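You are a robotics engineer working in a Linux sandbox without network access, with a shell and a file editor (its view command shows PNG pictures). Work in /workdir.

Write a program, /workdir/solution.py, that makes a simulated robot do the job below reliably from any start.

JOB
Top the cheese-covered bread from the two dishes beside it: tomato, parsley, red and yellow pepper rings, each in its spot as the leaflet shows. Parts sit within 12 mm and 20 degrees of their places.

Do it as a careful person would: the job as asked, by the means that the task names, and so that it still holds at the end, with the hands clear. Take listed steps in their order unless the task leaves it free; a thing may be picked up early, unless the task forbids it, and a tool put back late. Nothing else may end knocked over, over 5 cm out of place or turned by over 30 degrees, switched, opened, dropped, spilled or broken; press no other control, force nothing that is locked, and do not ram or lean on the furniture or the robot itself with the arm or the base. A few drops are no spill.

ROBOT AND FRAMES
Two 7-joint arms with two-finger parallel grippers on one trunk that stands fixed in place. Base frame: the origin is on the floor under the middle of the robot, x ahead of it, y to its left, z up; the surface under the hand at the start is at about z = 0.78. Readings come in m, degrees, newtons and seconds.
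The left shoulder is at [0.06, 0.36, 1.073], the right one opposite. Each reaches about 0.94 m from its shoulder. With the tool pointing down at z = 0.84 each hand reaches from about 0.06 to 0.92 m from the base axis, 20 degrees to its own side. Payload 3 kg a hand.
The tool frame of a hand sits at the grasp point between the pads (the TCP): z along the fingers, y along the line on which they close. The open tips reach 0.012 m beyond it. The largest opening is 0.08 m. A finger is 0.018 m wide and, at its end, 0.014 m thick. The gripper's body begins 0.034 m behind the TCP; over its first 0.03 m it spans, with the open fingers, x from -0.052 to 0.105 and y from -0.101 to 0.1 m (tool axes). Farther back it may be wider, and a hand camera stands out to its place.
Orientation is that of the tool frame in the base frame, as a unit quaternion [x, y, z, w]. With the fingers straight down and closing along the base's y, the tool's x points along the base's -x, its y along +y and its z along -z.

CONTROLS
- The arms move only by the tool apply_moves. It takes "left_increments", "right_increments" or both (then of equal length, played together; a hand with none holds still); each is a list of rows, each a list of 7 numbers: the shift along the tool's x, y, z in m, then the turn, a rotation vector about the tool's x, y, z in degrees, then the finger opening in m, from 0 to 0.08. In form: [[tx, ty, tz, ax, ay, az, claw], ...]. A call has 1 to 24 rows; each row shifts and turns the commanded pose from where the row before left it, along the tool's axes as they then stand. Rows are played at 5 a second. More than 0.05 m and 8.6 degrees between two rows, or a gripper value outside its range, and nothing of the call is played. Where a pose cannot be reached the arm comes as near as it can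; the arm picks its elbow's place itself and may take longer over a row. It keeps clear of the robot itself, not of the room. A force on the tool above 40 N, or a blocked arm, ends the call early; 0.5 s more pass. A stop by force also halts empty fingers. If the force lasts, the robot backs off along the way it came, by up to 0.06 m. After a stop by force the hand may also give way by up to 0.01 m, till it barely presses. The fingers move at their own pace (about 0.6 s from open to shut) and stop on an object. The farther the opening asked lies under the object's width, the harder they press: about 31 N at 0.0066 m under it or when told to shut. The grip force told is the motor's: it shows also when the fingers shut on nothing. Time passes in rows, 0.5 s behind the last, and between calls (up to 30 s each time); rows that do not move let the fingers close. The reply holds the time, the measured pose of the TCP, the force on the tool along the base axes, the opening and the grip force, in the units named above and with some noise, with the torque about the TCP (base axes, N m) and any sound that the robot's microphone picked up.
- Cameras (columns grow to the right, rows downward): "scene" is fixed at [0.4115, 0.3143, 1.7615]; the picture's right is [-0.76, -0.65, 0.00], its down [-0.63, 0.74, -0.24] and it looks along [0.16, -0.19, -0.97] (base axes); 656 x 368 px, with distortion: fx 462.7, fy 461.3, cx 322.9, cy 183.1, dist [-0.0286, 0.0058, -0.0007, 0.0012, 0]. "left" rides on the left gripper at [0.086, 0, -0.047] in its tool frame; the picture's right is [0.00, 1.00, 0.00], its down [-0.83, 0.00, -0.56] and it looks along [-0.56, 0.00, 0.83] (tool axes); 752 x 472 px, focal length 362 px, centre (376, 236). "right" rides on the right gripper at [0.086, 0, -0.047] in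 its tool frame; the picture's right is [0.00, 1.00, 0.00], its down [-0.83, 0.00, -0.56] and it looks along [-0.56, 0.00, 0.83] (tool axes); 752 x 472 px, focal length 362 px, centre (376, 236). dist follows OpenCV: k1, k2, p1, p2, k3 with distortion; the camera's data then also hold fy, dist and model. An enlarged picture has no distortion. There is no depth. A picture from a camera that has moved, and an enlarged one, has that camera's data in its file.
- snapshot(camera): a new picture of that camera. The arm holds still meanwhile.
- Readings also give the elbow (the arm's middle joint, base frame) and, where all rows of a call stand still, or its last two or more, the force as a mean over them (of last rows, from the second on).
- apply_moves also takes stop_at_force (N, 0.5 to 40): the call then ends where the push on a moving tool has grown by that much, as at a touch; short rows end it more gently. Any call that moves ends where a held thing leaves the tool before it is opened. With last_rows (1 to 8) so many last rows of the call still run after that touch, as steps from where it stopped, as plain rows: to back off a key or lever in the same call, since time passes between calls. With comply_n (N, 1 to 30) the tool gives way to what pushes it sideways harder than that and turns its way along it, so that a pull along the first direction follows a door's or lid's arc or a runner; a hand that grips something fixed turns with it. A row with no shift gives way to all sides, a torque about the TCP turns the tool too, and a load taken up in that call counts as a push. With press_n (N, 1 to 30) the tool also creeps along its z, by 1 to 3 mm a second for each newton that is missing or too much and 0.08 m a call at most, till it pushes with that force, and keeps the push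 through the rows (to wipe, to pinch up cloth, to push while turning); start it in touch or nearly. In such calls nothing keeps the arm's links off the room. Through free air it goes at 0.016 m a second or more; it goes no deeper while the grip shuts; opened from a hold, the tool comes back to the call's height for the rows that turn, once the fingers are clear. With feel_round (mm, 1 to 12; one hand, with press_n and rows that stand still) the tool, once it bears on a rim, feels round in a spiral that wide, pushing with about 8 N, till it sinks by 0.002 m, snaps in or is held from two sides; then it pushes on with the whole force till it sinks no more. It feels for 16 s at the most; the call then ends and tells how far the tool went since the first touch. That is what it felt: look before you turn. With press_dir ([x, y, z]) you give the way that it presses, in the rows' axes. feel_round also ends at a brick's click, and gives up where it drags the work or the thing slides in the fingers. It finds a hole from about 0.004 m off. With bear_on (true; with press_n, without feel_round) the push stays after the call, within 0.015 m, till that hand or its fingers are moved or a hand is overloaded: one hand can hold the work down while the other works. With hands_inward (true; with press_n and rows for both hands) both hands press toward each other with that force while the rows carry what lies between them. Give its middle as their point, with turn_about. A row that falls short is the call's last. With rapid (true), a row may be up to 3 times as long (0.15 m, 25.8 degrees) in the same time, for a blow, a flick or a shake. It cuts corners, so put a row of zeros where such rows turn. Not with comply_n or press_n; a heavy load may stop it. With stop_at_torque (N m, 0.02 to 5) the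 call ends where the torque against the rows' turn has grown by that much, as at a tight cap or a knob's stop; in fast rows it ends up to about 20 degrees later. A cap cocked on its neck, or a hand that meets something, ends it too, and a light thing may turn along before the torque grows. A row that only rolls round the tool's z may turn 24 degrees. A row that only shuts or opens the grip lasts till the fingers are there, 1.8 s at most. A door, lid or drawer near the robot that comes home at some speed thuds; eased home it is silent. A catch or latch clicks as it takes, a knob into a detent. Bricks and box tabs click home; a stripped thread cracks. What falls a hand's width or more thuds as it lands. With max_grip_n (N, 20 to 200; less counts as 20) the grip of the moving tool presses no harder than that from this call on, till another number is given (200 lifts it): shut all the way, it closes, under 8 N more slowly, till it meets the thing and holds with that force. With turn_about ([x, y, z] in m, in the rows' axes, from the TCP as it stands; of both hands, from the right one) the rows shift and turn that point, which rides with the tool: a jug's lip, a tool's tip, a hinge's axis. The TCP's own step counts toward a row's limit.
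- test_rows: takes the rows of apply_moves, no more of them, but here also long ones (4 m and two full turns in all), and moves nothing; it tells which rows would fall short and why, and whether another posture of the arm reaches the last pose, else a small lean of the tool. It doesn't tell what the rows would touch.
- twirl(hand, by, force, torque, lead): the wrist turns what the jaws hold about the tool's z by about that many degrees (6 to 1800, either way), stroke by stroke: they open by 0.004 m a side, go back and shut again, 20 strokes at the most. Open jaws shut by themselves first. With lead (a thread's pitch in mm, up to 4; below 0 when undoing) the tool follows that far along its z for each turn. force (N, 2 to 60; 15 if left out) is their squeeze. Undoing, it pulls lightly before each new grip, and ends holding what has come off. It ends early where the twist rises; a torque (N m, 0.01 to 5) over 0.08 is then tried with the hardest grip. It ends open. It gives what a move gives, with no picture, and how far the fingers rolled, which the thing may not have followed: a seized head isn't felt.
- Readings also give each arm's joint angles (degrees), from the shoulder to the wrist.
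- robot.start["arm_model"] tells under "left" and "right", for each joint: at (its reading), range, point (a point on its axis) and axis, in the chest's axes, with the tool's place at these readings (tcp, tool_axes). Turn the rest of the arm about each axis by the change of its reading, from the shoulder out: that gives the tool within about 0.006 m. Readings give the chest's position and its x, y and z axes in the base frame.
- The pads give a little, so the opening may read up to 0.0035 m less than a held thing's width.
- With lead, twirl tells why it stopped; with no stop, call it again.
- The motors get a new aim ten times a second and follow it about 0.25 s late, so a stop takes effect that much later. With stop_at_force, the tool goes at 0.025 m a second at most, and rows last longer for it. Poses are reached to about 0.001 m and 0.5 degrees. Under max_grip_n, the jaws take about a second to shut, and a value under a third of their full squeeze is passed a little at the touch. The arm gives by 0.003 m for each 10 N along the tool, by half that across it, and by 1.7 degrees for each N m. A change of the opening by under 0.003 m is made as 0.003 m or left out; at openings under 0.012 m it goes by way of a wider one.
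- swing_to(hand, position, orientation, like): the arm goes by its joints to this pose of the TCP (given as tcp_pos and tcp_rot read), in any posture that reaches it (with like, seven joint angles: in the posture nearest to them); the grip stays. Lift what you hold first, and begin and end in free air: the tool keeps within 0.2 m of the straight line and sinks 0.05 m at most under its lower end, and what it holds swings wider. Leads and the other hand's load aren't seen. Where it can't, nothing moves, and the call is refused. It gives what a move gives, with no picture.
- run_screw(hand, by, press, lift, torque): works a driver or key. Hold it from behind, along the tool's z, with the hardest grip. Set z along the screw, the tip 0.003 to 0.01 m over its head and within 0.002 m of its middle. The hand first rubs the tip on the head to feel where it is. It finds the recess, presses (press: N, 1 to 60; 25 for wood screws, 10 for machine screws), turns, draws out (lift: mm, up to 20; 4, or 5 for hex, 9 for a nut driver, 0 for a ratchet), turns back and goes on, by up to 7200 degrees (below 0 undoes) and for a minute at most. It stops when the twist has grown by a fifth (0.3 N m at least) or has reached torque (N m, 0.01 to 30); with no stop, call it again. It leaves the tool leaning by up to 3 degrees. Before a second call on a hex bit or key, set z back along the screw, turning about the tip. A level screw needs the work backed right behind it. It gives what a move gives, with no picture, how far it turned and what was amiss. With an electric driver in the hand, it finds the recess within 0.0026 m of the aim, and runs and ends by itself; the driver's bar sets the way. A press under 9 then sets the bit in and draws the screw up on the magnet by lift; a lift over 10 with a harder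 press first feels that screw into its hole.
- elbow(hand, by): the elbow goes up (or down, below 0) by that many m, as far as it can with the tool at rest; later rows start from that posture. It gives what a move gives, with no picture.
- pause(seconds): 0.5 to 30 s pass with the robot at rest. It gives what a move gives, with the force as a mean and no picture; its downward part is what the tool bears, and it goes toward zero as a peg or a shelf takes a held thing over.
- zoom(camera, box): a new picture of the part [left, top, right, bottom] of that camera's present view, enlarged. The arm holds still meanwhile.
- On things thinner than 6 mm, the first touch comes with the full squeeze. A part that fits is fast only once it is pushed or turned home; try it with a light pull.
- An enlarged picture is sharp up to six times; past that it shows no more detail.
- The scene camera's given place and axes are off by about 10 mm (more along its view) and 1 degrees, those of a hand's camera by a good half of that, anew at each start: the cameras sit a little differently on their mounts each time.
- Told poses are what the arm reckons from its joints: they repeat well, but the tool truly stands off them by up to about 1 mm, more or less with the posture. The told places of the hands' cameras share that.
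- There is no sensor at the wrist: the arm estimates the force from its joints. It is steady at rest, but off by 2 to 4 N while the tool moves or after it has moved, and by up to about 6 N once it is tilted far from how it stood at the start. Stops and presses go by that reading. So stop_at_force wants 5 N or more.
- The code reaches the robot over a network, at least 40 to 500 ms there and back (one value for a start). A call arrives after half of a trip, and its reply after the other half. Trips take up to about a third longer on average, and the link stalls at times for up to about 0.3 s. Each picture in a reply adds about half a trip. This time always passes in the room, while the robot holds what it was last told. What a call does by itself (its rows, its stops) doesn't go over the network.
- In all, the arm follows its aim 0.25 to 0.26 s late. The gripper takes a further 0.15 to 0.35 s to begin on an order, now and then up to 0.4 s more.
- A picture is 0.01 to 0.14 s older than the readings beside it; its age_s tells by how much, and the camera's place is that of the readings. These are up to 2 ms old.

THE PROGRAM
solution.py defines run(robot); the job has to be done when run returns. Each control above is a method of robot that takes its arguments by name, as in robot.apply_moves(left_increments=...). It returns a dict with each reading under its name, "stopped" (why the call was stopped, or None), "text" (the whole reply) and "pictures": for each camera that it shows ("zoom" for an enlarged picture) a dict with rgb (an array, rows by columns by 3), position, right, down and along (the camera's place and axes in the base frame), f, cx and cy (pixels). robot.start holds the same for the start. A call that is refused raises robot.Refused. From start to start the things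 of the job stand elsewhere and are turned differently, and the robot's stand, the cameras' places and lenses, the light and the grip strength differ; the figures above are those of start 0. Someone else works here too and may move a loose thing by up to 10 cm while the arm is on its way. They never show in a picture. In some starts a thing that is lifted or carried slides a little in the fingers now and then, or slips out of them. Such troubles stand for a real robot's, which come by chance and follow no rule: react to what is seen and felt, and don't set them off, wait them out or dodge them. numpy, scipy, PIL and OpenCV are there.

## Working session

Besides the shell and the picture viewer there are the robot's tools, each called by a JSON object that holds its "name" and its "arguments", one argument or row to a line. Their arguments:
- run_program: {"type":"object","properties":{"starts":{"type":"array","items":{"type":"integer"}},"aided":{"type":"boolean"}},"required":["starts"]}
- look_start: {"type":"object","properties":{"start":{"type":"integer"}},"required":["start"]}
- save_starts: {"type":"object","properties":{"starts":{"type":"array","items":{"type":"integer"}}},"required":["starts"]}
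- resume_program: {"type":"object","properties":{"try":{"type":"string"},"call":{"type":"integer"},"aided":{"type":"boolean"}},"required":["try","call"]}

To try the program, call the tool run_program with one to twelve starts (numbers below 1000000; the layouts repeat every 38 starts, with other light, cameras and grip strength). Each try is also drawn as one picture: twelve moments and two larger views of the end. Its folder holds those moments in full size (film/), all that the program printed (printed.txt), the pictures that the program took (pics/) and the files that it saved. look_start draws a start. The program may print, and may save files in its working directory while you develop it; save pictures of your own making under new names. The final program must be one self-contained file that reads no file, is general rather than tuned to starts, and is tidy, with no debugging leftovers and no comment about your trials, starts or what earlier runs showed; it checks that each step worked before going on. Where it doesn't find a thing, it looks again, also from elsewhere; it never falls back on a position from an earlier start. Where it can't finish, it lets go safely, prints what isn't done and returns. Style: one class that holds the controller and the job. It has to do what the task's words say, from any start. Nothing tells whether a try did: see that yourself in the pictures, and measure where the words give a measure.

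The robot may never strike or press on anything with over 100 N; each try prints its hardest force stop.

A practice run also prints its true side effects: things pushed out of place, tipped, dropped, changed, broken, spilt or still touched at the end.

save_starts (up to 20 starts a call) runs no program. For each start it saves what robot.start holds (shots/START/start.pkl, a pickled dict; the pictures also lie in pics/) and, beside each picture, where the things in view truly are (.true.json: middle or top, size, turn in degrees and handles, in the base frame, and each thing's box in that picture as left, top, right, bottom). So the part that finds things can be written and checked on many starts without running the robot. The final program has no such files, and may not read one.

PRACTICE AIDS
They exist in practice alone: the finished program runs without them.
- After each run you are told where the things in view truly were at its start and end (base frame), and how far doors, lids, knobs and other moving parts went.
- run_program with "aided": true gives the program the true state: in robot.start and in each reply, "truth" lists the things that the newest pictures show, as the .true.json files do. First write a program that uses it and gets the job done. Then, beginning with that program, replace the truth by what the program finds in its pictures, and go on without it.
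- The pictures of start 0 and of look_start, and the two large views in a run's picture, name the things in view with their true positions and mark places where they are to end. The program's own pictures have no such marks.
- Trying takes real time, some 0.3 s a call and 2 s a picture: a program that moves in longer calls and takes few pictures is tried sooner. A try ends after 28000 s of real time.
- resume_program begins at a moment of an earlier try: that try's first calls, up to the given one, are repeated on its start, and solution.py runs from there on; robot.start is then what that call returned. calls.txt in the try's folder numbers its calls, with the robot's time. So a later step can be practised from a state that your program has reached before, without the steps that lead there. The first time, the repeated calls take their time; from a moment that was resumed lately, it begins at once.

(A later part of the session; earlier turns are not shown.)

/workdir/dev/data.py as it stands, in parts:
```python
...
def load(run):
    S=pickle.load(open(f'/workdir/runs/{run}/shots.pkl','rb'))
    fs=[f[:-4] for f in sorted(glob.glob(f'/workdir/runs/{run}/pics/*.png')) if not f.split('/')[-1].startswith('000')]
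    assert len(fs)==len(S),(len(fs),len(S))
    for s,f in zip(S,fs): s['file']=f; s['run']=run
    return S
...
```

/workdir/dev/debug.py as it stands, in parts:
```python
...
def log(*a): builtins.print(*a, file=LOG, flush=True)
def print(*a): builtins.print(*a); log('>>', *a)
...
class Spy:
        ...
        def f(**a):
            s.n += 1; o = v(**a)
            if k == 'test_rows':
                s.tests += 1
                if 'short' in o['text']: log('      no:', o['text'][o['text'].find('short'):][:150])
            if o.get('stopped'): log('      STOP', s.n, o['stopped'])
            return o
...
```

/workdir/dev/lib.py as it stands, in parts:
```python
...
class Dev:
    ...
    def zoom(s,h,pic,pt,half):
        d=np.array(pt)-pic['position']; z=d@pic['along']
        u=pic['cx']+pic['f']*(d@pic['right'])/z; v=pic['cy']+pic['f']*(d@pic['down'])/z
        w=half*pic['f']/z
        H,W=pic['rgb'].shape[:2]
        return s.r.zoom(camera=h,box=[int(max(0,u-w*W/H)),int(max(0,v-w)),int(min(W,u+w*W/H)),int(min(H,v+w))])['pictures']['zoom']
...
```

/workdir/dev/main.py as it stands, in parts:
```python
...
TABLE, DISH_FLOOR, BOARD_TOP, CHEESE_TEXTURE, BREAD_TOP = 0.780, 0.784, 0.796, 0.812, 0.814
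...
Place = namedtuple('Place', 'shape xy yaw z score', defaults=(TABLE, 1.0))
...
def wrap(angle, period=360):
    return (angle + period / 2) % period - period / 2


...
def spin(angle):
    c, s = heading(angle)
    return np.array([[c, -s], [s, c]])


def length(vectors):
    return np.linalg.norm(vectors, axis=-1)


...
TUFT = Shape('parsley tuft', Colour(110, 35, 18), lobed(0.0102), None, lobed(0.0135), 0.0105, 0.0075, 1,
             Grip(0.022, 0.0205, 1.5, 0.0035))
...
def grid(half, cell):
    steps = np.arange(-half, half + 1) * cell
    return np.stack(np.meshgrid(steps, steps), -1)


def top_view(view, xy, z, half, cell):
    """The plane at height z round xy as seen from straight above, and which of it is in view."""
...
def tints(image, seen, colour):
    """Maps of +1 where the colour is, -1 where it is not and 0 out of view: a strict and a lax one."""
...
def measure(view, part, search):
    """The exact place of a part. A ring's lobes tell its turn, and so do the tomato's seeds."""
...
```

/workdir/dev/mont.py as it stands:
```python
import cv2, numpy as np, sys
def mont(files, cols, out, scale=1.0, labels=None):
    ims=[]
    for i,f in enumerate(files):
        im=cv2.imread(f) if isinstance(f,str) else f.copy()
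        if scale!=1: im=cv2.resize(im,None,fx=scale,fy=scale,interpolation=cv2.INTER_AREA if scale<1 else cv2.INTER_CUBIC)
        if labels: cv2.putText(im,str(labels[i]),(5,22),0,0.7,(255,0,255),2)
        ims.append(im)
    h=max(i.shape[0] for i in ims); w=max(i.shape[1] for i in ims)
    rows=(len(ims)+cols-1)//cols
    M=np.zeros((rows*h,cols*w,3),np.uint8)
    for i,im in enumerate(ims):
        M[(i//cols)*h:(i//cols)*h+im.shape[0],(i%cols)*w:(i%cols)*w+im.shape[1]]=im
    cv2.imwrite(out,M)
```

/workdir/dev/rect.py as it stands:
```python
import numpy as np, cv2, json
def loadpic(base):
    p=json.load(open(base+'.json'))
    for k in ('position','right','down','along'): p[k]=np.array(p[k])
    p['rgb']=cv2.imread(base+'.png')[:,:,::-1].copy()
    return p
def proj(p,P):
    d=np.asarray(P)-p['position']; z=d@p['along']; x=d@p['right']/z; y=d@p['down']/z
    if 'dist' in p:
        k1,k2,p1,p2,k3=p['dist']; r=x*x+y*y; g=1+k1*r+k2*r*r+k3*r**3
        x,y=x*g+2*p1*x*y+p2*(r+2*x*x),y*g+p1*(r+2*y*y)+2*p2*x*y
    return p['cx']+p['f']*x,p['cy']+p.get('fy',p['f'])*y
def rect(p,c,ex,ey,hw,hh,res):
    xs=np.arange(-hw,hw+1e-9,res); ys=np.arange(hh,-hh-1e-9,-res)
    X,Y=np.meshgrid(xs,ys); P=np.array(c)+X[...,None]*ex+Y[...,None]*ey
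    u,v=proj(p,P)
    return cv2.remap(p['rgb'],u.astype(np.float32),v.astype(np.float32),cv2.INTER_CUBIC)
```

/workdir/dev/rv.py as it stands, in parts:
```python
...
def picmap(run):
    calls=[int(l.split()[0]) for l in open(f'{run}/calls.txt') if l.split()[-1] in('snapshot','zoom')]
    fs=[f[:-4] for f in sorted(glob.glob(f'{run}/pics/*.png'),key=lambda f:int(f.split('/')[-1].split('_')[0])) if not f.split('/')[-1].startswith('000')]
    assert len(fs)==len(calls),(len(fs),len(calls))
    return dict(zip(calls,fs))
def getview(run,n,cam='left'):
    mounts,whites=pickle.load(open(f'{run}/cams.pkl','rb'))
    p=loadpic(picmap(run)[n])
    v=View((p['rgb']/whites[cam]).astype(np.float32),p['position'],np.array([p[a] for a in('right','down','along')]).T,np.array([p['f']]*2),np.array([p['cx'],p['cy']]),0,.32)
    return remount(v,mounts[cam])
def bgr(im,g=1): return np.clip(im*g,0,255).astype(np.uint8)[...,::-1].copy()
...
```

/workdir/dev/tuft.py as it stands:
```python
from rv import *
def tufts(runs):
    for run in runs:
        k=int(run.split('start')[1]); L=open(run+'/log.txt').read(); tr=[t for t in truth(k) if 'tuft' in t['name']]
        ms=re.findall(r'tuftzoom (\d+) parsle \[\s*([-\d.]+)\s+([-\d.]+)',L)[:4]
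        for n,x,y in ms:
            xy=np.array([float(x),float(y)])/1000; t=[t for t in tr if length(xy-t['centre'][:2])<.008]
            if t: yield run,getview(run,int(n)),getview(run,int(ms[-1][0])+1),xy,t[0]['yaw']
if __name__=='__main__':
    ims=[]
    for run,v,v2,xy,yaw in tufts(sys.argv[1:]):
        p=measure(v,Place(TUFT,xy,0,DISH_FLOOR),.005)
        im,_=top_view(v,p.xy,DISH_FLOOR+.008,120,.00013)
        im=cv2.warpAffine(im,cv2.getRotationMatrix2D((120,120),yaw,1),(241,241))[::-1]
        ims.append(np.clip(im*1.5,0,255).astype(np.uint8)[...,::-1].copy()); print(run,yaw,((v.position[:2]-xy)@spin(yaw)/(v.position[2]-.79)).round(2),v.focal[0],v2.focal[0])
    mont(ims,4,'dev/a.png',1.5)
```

```bash
cd /workdir; python - <<'E'
import sys,glob; sys.path.insert(0,'dev')
from mont import mont
fs=sorted(glob.glob('runs/004_start0/pics/*zoom.png'))+sorted(glob.glob('runs/005_start0/pics/*zoom.png'))
mont(fs,5,'dev/a.png',.38,[f[5:8]+'/'+f.split('/')[-1][:3] for f in fs])
E
```

```text
(no output)
```

View /workdir/dev/a.png

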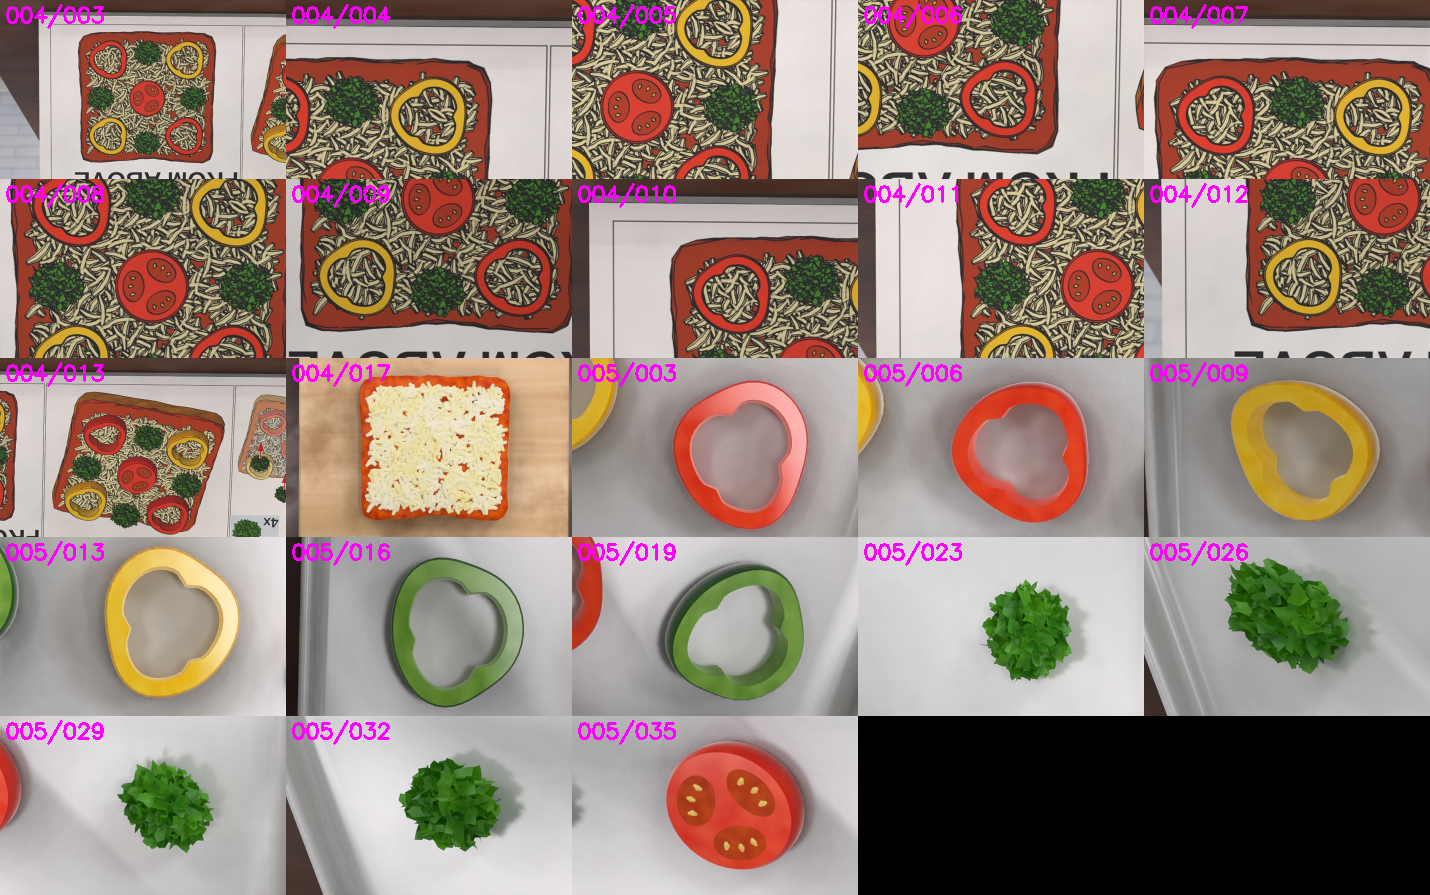

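```bash
cd /workdir; python - <<'E'
import sys,glob,cv2,numpy as np; sys.path.insert(0,'dev')
from mont import mont
P='runs/004_start0/pics/%03d_zoom.png'
crops=[(8,55,287-179),(8,246,287-179),(9,439-286,292-179),(4,352-286,97)]
ims=[]
for n,x,y in crops:
    im=cv2.imread(P%n); x,y=int(x/.38),int(y/.38)
    im=cv2.copyMakeBorder(im,100,100,100,100,0)[y:y+200,x:x+200][::-1,::-1].copy()
    ims.append(cv2.convertScaleAbs(im,alpha=1.5))
mont(ims,4,'dev/a.png',1.8)
E
```

```text
(no output)
```

View /workdir/dev/a.png

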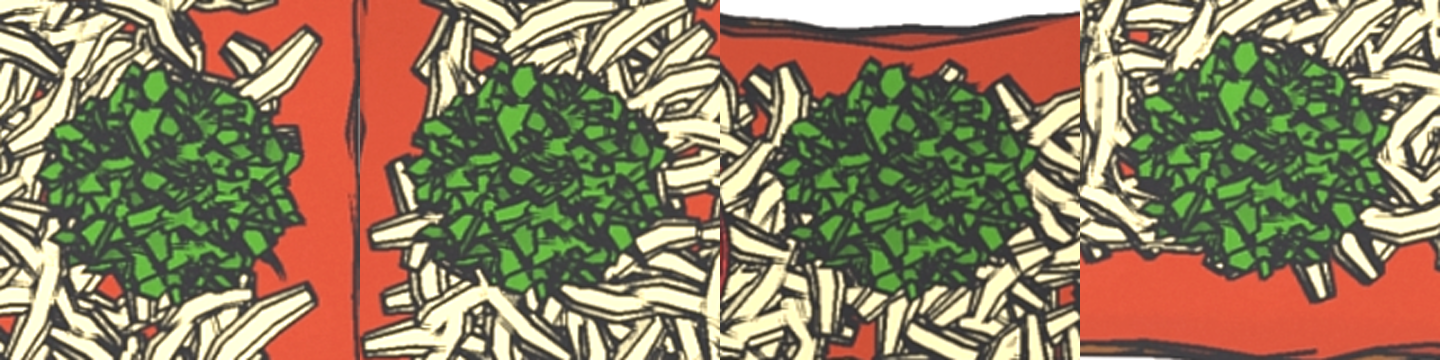

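```bash
cd /workdir; ls runs/022_start1; cat runs/022_start1/printed.txt; cat > dev/ends.py <<'E'
# true tuft places at the start and the end of run 022 (x, y, yaw)
S={1:[(.47,-.11,-84),(.391,-.184,-143),(.524,-.162,-174),(.447,-.234,111)],
2:[(.433,-.217,-90),(.348,-.283,-148),(.482,-.273,-180),(.399,-.338,106)],
3:[(.404,-.235,-90),(.319,-.302,-148),(.454,-.292,-180),(.371,-.357,106)],
4:[(.468,-.096,-87),(.386,-.166,-145),(.52,-.15,-177),(.439,-.218,109)],
5:[(.442,-.02,-81),(.368,-.099,-139),(.499,-.069,-171),(.426,-.145,115)],
6:[(.395,-.245,-93),(.306,-.307,-151),(.441,-.305,177),(.354,-.364,103)],
9:[(.364,.119,-41),(.357,.012,-99),(.439,.119,-131),(.432,.013,155)],
12:[(.315,.203,-45),(.301,.096,-103),(.39,.198,-135),(.376,.094,151)],
19:[(.426,-.127,-89),(.342,-.194,-147),(.476,-.183,-179),(.393,-.248,107)],
23:[(.46,-.245,-85),(.381,-.318,-143),(.514,-.297,-175),(.437,-.368,111)]}
E={1:[(.653,-.029,-71),(.588,-.031,170),(.589,.034,-137),(.654,.034,111)],
2:[(.552,-.072,-103),(.616,-.136,-154),(.617,-.07,-134),(.552,-.134,105)],
3:[(.519,-.108,-104),(.58,-.171,-156),(.583,-.107,-119),(.519,-.171,106)],
4:[(.655,-.028,-58),(.588,.036,-100),(.588,-.031,129),(.653,.034,109)],
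5:[(.652,.041,-53),(.588,.041,-103),(.589,.105,-142),(.653,.105,113)],
6:[(.516,-.106,-109),(.58,-.172,-152),(.584,-.107,-124),(.516,-.168,102)],
9:[(.342,.29,-45),(.434,.29,-99),(.386,.243,-139),(.388,.337,154)],
12:[(.293,.39,8),(.382,.39,-103),(.336,.344,-173),(.339,.434,150)],
19:[(.618,-.063,-52),(.619,0,174),(.552,-.066,142),(.553,-.001,151)],
23:[(.586,-.107,-100),(.652,-.172,-149),(.652,-.106,140),(.587,-.171,105)]}
E
cat > dev/t13.py <<'E'
from rv import *
from ends import S,E
out=[]
for k in S:
    L=open(f'runs/022_start{k}/log.txt').read().split('\n')
    mv=[]
    for i,l in enumerate(L):
        if l.startswith('parsley tuft'):
            a,b=[np.array(x.split(),float) for x in re.findall(r'\[([^\]]*)\]',L[i+1])[:2]]
            asks=[x for x in L[i+2:i+12] if 'ask' in x and float(x.split()[1])<22][:2]
            mv.append((a,b,asks[-1].strip()))
    for s,e in zip(S[k],E[k]):
        m=[x for x in mv if length(x[0][:2]-s[:2])<.01]
        a,b,ask=m[-1]
        out.append((wrap(a[3]-s[2],180),wrap(e[2]-s[2]-(b[3]-a[3])),k,len(m),ask))
for o in sorted(out): print('%.0f  %.0f'%o[:2],*o[2:])
E
python dev/t13.py
```

```text
calls.txt
cams.pkl
film
film.png
log.txt
pics
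printed.txt
solution.py
The bread is topped as the leaflet shows.
-90  0 2 1 ask 20.89 gap 21.8 F 6.2
-88  -16 1 1 ask 20.92 gap 21.7 F 5.5
-84  -0 5 1 ask 21.06 gap 22.0 F 2.5
-84  0 19 1 ask 20.69 gap 21.7 F 4.9
-78  -0 4 1 ask 20.89 gap 21.7 F 2.4
-49  -8 9 1 ask 20.75 gap 22.0 F 4.7
-49  -4 9 1 ask 20.96 gap 22.0 F 5.0
-37  -2 1 1 ask 20.95 gap 21.1 F 2.5
-35  -0 23 1 ask 19.49 gap 20.7 F 5.0
-35  0 4 1 ask 19.59 gap 20.7 F 4.1
-33  -1 19 1 ask 20.86 gap 20.9 F 1.9
-30  1 2 1 ask 20.29 gap 20.6 F 2.0
-30  1 3 1 ask 20.29 gap 20.7 F 2.1
-27  0 6 1 ask 19.39 gap 20.5 F 3.8
-5  -0 23 1 ask 19.89 gap 20.4 F 1.7
-1  -1 19 3 ask 19.69 gap 20.0 F 1.7
0  0 12 1 ask 19.99 gap 20.2 F 0.6
4  -1 4 1 ask 20.09 gap 20.4 F 1.9
6  0 5 1 ask 19.79 gap 20.5 F 2.3
9  0 9 1 ask 20.29 gap 20.6 F 2.6
9  8 1 1 ask 20.29 gap 20.6 F 2.6
13  0 12 1 ask 20.36 gap 20.9 F 2.2
16  1 23 1 ask 20.19 gap 20.7 F 3.2
18  -0 9 1 ask 19.59 gap 20.6 F 5.1
20  -0 5 1 ask 20.76 gap 21.1 F 1.9
20  -0 3 1 ask 20.69 gap 20.9 F 2.7
20  0 2 1 ask 20.49 gap 20.8 F 2.7
22  -2 2 3 ask 20.69 gap 21.0 F 2.8
24  0 6 1 ask 19.39 gap 20.5 F 3.7
24  0 6 3 ask 19.39 gap 20.5 F 4.1
29  -0 12 1 ask 20.19 gap 20.7 F 2.0
29  0 3 1 ask 20.72 gap 20.7 F 1.7
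32  0 1 1 ask 20.56 gap 20.7 F 2.6
34  0 4 1 ask 19.39 gap 20.6 F 4.3
39  1 23 1 ask 20.52 gap 21.1 F 3.0
56  0 5 1 ask 20.39 gap 22.0 F 5.3
73  -0 19 1 ask 20.99 gap 21.6 F 2.6
75  1 3 1 ask 20.82 gap 21.4 F 3.3
75  1 12 1 ask 19.99 gap 21.3 F 3.7
78  0 6 1 ask 20.75 gap 21.8 F 3.6
```

```bash
cd /workdir; cat > dev/t14.py <<'E'
from rv import *
from ends import S,E
import tuft
D=[]
def polar(v,xy,z,h):
    image,seen=top_view(v,xy,z+h,75,.0002)
    m=((next(tints(image,seen,TUFT.colour))+1)/2).astype(np.float32)
    m=m*(length(grid(75,.0002))<.0135)
    mo=cv2.moments(m); c=(mo['m10']/mo['m00'],mo['m01']/mo['m00'])
    return image,m,c
for k in S:
    run=f'runs/022_start{k}'; pm=picmap(run); zs=[n for n in pm if 'zoom' in pm[n]]
    for n,ts,z,kind in ((zs[2],S[k],DISH_FLOOR,'dish'),(zs[-1],E[k],BREAD_TOP,'bread')):
        v=getview(run,n)
        for x,y,yaw in ts:
            p=measure(v,Place(TUFT,np.array([x,y]),0,z),.005)
            D.append(dict(k=k,kind=kind,yaw=yaw,view=v._replace(rgb=v.rgb.astype(np.float16)),p=p,slant=(v.position[:2]-p.xy)@spin(yaw)/(v.position[2]-z)))
pickle.dump(D,open('/tmp/tufts.pkl','wb'))
ims=[]
for d in D[:48]:
    v=d['view']._replace(rgb=d['view'].rgb.astype(np.float32))
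    im,_=top_view(v,d['p'].xy,d['p'].z+.008,75,.0002)
    ims.append(bgr(cv2.warpAffine(im,cv2.getRotationMatrix2D((75,75),d['yaw'],1),(151,151))[::-1],1.3))
mont(ims,8,'dev/a.png',1.1,['%.1f,%.1f'%tuple(d['slant']) for d in D])
E
python dev/t14.py
```

```text
(no output)
```

View /workdir/dev/a.png

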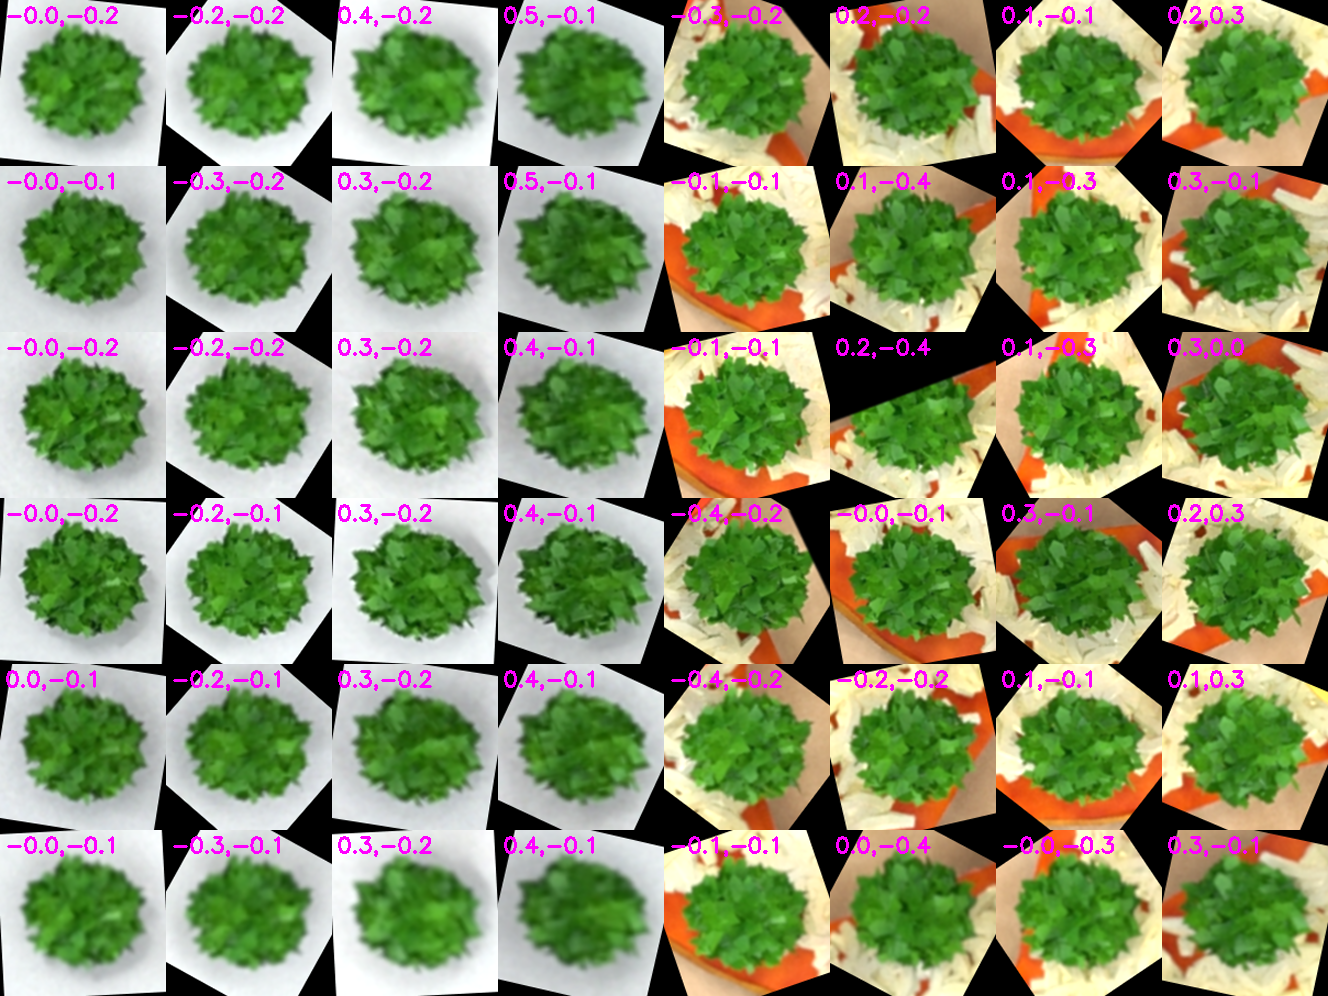

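```bash
cd /workdir; cat > dev/t15.py <<'E'
from rv import *
from scipy.ndimage import gaussian_filter1d as g1
D=pickle.load(open('/tmp/tufts.pkl','rb'))
D=[d for i,d in enumerate(D) if i!=21]
def feats(d,h=.007,recentre=True):
    v=d['view']._replace(rgb=d['view'].rgb.astype(np.float32)); p=d['p']
    image,seen=top_view(v,p.xy,p.z+h,75,.0002)
    m=((next(tints(image,seen,TUFT.colour))+1)/2).astype(np.float32)*(length(grid(75,.0002))<.0135)
    c=(75,75)
    if recentre:
        mo=cv2.moments(m); c=(mo['m10']/mo['m00'],mo['m01']/mo['m00'])
    P=lambda a: cv2.warpPolar(a.astype(np.float32),(65,360),c,65,cv2.INTER_LINEAR)
    hsv=cv2.cvtColor(image,cv2.COLOR_RGB2HSV); H=P(hsv[...,0]); Sa=P(hsv[...,1]); V=P(np.log(hsv[...,2]))
    f=dict(r=P(m).sum(1)*.2,h1=H[:,10:25].mean(1),h2=H[:,25:43].mean(1),h=H[:,18:43].mean(1),s=Sa[:,18:43].mean(1),v1=V[:,10:25].mean(1),v2=V[:,25:40].mean(1))
    return {k:np.roll(a,-int(d['yaw'])) for k,a in f.items()}
def nz(a,s=2,lo=0):
    a=g1(a,s,mode='wrap',axis=-1); F=np.fft.rfft(a); F[...,:lo+1]=0; a=np.fft.irfft(F); return a/np.linalg.norm(a,axis=-1,keepdims=True)
ks=np.array([d['k'] for d in D]); far=abs(np.arange(-180,180))>15
def corr(F,name,s,lo,step=1):
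    A=np.array([f[name] for f in F]); C=[]
    for i in range(len(D)):
        t=nz(A[ks!=ks[i]],s,lo).mean(0)
        if step>1: t=np.interp(np.arange(360),np.arange(0,360,step),t[::step],period=360)
        t/=np.linalg.norm(t)
        C.append(np.roll(np.fft.irfft(np.fft.rfft(nz(A[i],s,lo))*np.conj(np.fft.rfft(t))),180))
    return np.array(C)
def rep(name,C):
    m=C[:,~far].max(1)-C[:,far].max(1); e=C.argmax(1)-180
    print(name,'wrong',(m<=0).sum(),'margin',np.percentile(m,[0,5,20,50]).round(2),'peak',np.percentile(C.max(1),[0,50]).round(2),'sd %.1f'%e[m>0].std())
if __name__=='__main__':
  for h in (.005,.007,.009):
    F=[feats(d,h) for d in D]; print('h',h)
    for n in F[0]: rep(n,corr(F,n,2,1))
    for lo in (0,1,2,3): rep('r lo%d'%lo,corr(F,'r',2,lo))
    rep('r+h',(corr(F,'r',2,1)+corr(F,'h',2,0))/2)
    rep('r2+h',(corr(F,'r',2,2)+corr(F,'h',2,0))/2)
    rep('r+h1+h2',(corr(F,'r',2,1)+corr(F,'h1',2,0)+corr(F,'h2',2,0))/3)
    rep('r+h step10',(corr(F,'r',3,1,10)+corr(F,'h',3,0,10))/2)
    rep('r+h step5',(corr(F,'r',2,1,5)+corr(F,'h',2,0,5))/2)
E
python dev/t15.py
```

```text
h 0.005
r wrong 1 margin [-0.03  0.12  0.14  0.22] peak [0.6  0.86] sd 1.2
h1 wrong 25 margin [-0.82 -0.14 -0.03  0.03] peak [0.43 0.79] sd 7.1
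h2 wrong 3 margin [-0.76  0.01  0.05  0.16] peak [0.44 0.82] sd 5.3
h wrong 3 margin [-1.03  0.    0.04  0.11] peak [0.39 0.85] sd 5.7
s wrong 16 margin [-0.42 -0.09  0.    0.17] peak [0.29 0.62] sd 3.4
v1 wrong 4 margin [nan nan nan nan] peak [nan nan] sd 4.6
v2 wrong 5 margin [nan nan nan nan] peak [nan nan] sd 0.0
r lo0 wrong 1 margin [-0.02  0.12  0.15  0.23] peak [0.42 0.86] sd 1.2
r lo1 wrong 1 margin [-0.03  0.12  0.14  0.22] peak [0.6  0.86] sd 1.2
r lo2 wrong 1 margin [-0.21  0.17  0.26  0.4 ] peak [0.41 0.75] sd 1.2
r lo3 wrong 1 margin [-0.18  0.18  0.27  0.4 ] peak [0.41 0.76] sd 1.2
r+h wrong 4 margin [-0.14  0.02  0.16  0.23] peak [0.21 0.82] sd 1.8
r2+h wrong 1 margin [-0.59  0.07  0.3   0.42] peak [0.41 0.77] sd 1.4
r+h1+h2 wrong 6 margin [-0.37 -0.04  0.12  0.17] peak [0.32 0.75] sd 1.9
r+h step10 wrong 4 margin [-0.12  0.    0.14  0.2 ] peak [0.22 0.82] sd 2.1
r+h step5 wrong 4 margin [-0.13  0.01  0.16  0.23] peak [0.21 0.82] sd 1.9
h 0.007
r wrong 1 margin [-0.04  0.11  0.14  0.23] peak [0.55 0.86] sd 1.3
h1 wrong 24 margin [-0.89 -0.12 -0.03  0.03] peak [0.43 0.79] sd 7.0
h2 wrong 3 margin [-0.54  0.01  0.06  0.17] peak [0.45 0.82] sd 5.2
h wrong 3 margin [-0.83  0.    0.04  0.12] peak [0.39 0.85] sd 5.6
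s wrong 14 margin [-0.38 -0.09  0.01  0.18] peak [0.32 0.62] sd 3.7
v1 wrong 4 margin [nan nan nan nan] peak [nan nan] sd 4.2
v2 wrong 5 margin [nan nan nan nan] peak [nan nan] sd 0.0
r lo0 wrong 1 margin [-0.02  0.11  0.15  0.23] peak [0.27 0.86] sd 1.3
r lo1 wrong 1 margin [-0.04  0.11  0.14  0.23] peak [0.55 0.86] sd 1.3
r lo2 wrong 1 margin [-0.32  0.17  0.28  0.4 ] peak [0.42 0.76] sd 1.2
r lo3 wrong 1 margin [-0.32  0.18  0.28  0.4 ] peak [0.43 0.76] sd 1.2
r+h wrong 4 margin [-0.16  0.02  0.17  0.24] peak [0.18 0.82] sd 1.8
r2+h wrong 1 margin [-0.61  0.08  0.31  0.43] peak [0.42 0.77] sd 1.4
r+h1+h2 wrong 5 margin [-0.4  -0.04  0.12  0.17] peak [0.33 0.75] sd 1.9
r+h step10 wrong 4 margin [-0.15  0.01  0.14  0.21] peak [0.19 0.82] sd 2.1
r+h step5 wrong 4 margin [-0.16  0.02  0.16  0.23] peak [0.18 0.82] sd 1.9
h 0.009
r wrong 1 margin [-0.1   0.1   0.15  0.23] peak [0.39 0.86] sd 1.3
h1 wrong 23 margin [-0.92 -0.11 -0.03  0.02] peak [0.42 0.79] sd 6.9
h2 wrong 3 margin [-0.34  0.01  0.06  0.18] peak [0.46 0.83] sd 5.1
h wrong 3 margin [-0.57  0.    0.05  0.12] peak [0.4  0.85] sd 5.4
s wrong 14 margin [-0.37 -0.11  0.02  0.18] peak [0.32 0.62] sd 3.3
v1 wrong 4 margin [nan nan nan nan] peak [nan nan] sd 4.2
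v2 wrong 5 margin [nan nan nan nan] peak [nan nan] sd 0.0
r lo0 wrong 1 margin [-0.03  0.1   0.15  0.23] peak [0.16 0.86] sd 1.3
r lo1 wrong 1 margin [-0.1   0.1   0.15  0.23] peak [0.39 0.86] sd 1.3
r lo2 wrong 1 margin [-0.24  0.17  0.27  0.4 ] peak [0.41 0.76] sd 1.2
r lo3 wrong 1 margin [-0.28  0.18  0.28  0.41] peak [0.44 0.76] sd 1.2
r+h wrong 4 margin [-0.25  0.04  0.17  0.24] peak [0.24 0.82] sd 1.8
r2+h wrong 1 margin [-0.52  0.09  0.31  0.43] peak [0.43 0.77] sd 1.4
r+h1+h2 wrong 5 margin [-0.4  -0.03  0.13  0.17] peak [0.36 0.75] sd 1.9
r+h step10 wrong 4 margin [-0.24  0.02  0.15  0.21] peak [0.22 0.83] sd 2.1
r+h step5 wrong 4 margin [-0.25  0.03  0.17  0.24] peak [0.23 0.83] sd 1.9/workdir/dev/t15.py:13: RuntimeWarning: divide by zero encountered in log
  hsv=cv2.cvtColor(image,cv2.COLOR_RGB2HSV); H=P(hsv[...,0]); Sa=P(hsv[...,1]); V=P(np.log(hsv[...,2]))
```

```bash
cd /workdir; cat > dev/t16.py <<'E'
from rv import *
from ends import S,E
from scipy.ndimage import gaussian_filter1d as g1
D=pickle.load(open('/tmp/tufts.pkl','rb'))
for d in D: d['view']=d['view']._replace(rgb=d['view'].rgb.astype(np.float32))
for k in S:
    run=f'runs/022_start{k}'; L=open(run+'/log.txt').read().split('\n'); done=set()
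    for i,l in enumerate(L):
        m=re.match(r'\s+saw (\d+) parsle \[\s*([-\d.]+)\s+([-\d.]+)\s*\] y[-\d]+ z(0.784|0.814)',l)
        if m:
            xy=np.array([float(m[2]),float(m[3])])/1000; z=float(m[4])
            t=min((S if z<.8 else E)[k],key=lambda t:length(xy-t[:2]))
            if t in done: continue
            done.add(t); v=getview(run,int(m[1]))
            D.append(dict(k=k,kind='hover' if z<.8 else 'post',yaw=t[2],view=v,p=Place(TUFT,xy,0,z),slant=(v.position[:2]-xy)/(v.position[2]-z)))
def reach(d,h=.006):
    image,seen=top_view(d['view'],d['p'].xy,d['p'].z+h,70,.0002)
    green=next(tints(image,seen,TUFT.colour)).astype(np.float32)
    return (cv2.warpPolar(green,(70,360),(70,70),70,cv2.INTER_LINEAR)+1).sum(1)*.1, seen[length(grid(70,1))<62].all()
for d in D: d['r'],d['ok']=reach(d)
def nz(a): F=np.fft.rfft(a); F[...,1]=0; return np.fft.irfft(F)
T=np.mean([np.roll(nz(d['r']),-d['yaw']) for d in D if d['ok'] and d['kind'] in('dish','bread')],0)
T5=g1(T,1,mode='wrap')[::5]; print(T5.min(),T5.max())
dig=np.round((T5-T5.min())/np.ptp(T5)*9).astype(int); print(''.join(map(str,dig)))
if __name__=='__main__':
  far=abs(np.arange(-180,180))>15
  for w2 in (1,.5,.25,0):
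    K=np.fft.rfft(dig); K[:2]=0; K[2]*=w2
    for kind in('dish','bread','hover','post'):
        ms=[];es=[]
        for d in D:
            if d['kind']!=kind or not d['ok']: continue
            R=np.fft.rfft(d['r'])[:37]; R[:2]=0; R[2]*=w2
            c=np.fft.irfft(R*np.conj(K),360)*180/np.linalg.norm(R)/np.linalg.norm(K); c=np.roll(c,180-d['yaw'])
            ms.append((c[~far].max()-c[far].max(),c.max(),length(d['slant']))); es.append(c.argmax()-180)
        ms=np.array(ms); es=np.array(es)
        print(w2,kind,len(ms),'wrong',(ms[:,0]<=0).sum(),'margin',np.percentile(ms[:,0],[0,10,50]).round(2),'peak',np.percentile(ms[:,1],[0,50]).round(2),'slant',np.percentile(ms[:,2],[0,50,100]).round(2),'err %.1f %.1f'%(es[ms[:,0]>0].mean(),es[ms[:,0]>0].std()))
E
python dev/t16.py
```

```text
9.539566 11.977064
457876444433221100235664323334688778776446665333222222222334443467557975
1 dish 40 wrong 0 margin [0.06 0.11 0.17] peak [0.65 0.86] slant [0.11 0.38 0.65] err -0.3 1.0
1 bread 36 wrong 0 margin [0.06 0.11 0.21] peak [0.52 0.8 ] slant [0.14 0.32 0.53] err 0.3 1.5
1 hover 40 wrong 18 margin [-0.68 -0.23  0.01] peak [0.23 0.69] slant [0.28 0.69 0.76] err 0.4 3.1
1 post 40 wrong 24 margin [-0.66 -0.19 -0.04] peak [0.25 0.69] slant [0.28 0.69 0.77] err 0.7 2.8
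0.5 dish 40 wrong 0 margin [0.16 0.25 0.31] peak [0.56 0.78] slant [0.11 0.38 0.65] err -0.2 0.9
0.5 bread 36 wrong 0 margin [0.15 0.18 0.32] peak [0.44 0.7 ] slant [0.14 0.32 0.53] err 0.2 1.4
0.5 hover 40 wrong 11 margin [-0.28 -0.14  0.13] peak [0.29 0.53] slant [0.28 0.69 0.76] err -0.8 2.8
0.5 post 40 wrong 20 margin [-0.35 -0.17  0.01] peak [0.3  0.51] slant [0.28 0.69 0.77] err -0.9 3.7
0.25 dish 40 wrong 0 margin [0.16 0.24 0.34] peak [0.52 0.72] slant [0.11 0.38 0.65] err -0.2 1.0
0.25 bread 36 wrong 0 margin [0.13 0.17 0.32] peak [0.41 0.67] slant [0.14 0.32 0.53] err 0.2 1.4
0.25 hover 40 wrong 11 margin [-0.24 -0.09  0.14] peak [0.29 0.43] slant [0.28 0.69 0.76] err -0.9 2.8
0.25 post 40 wrong 17 margin [-0.33 -0.17  0.05] peak [0.21 0.42] slant [0.28 0.69 0.77] err -1.3 3.8
0 dish 40 wrong 0 margin [0.05 0.16 0.28] peak [0.5 0.7] slant [0.11 0.38 0.65] err -0.2 1.0
0 bread 36 wrong 2 margin [-0.02  0.09  0.32] peak [0.4  0.65] slant [0.14 0.32 0.53] err 0.3 1.3
0 hover 40 wrong 20 margin [-0.22 -0.1  -0.  ] peak [0.3 0.4] slant [0.28 0.69 0.76] err -0.6 2.7
0 post 40 wrong 25 margin [-0.33 -0.18 -0.03] peak [0.29 0.4 ] slant [0.28 0.69 0.77] err -0.5 3.6
```

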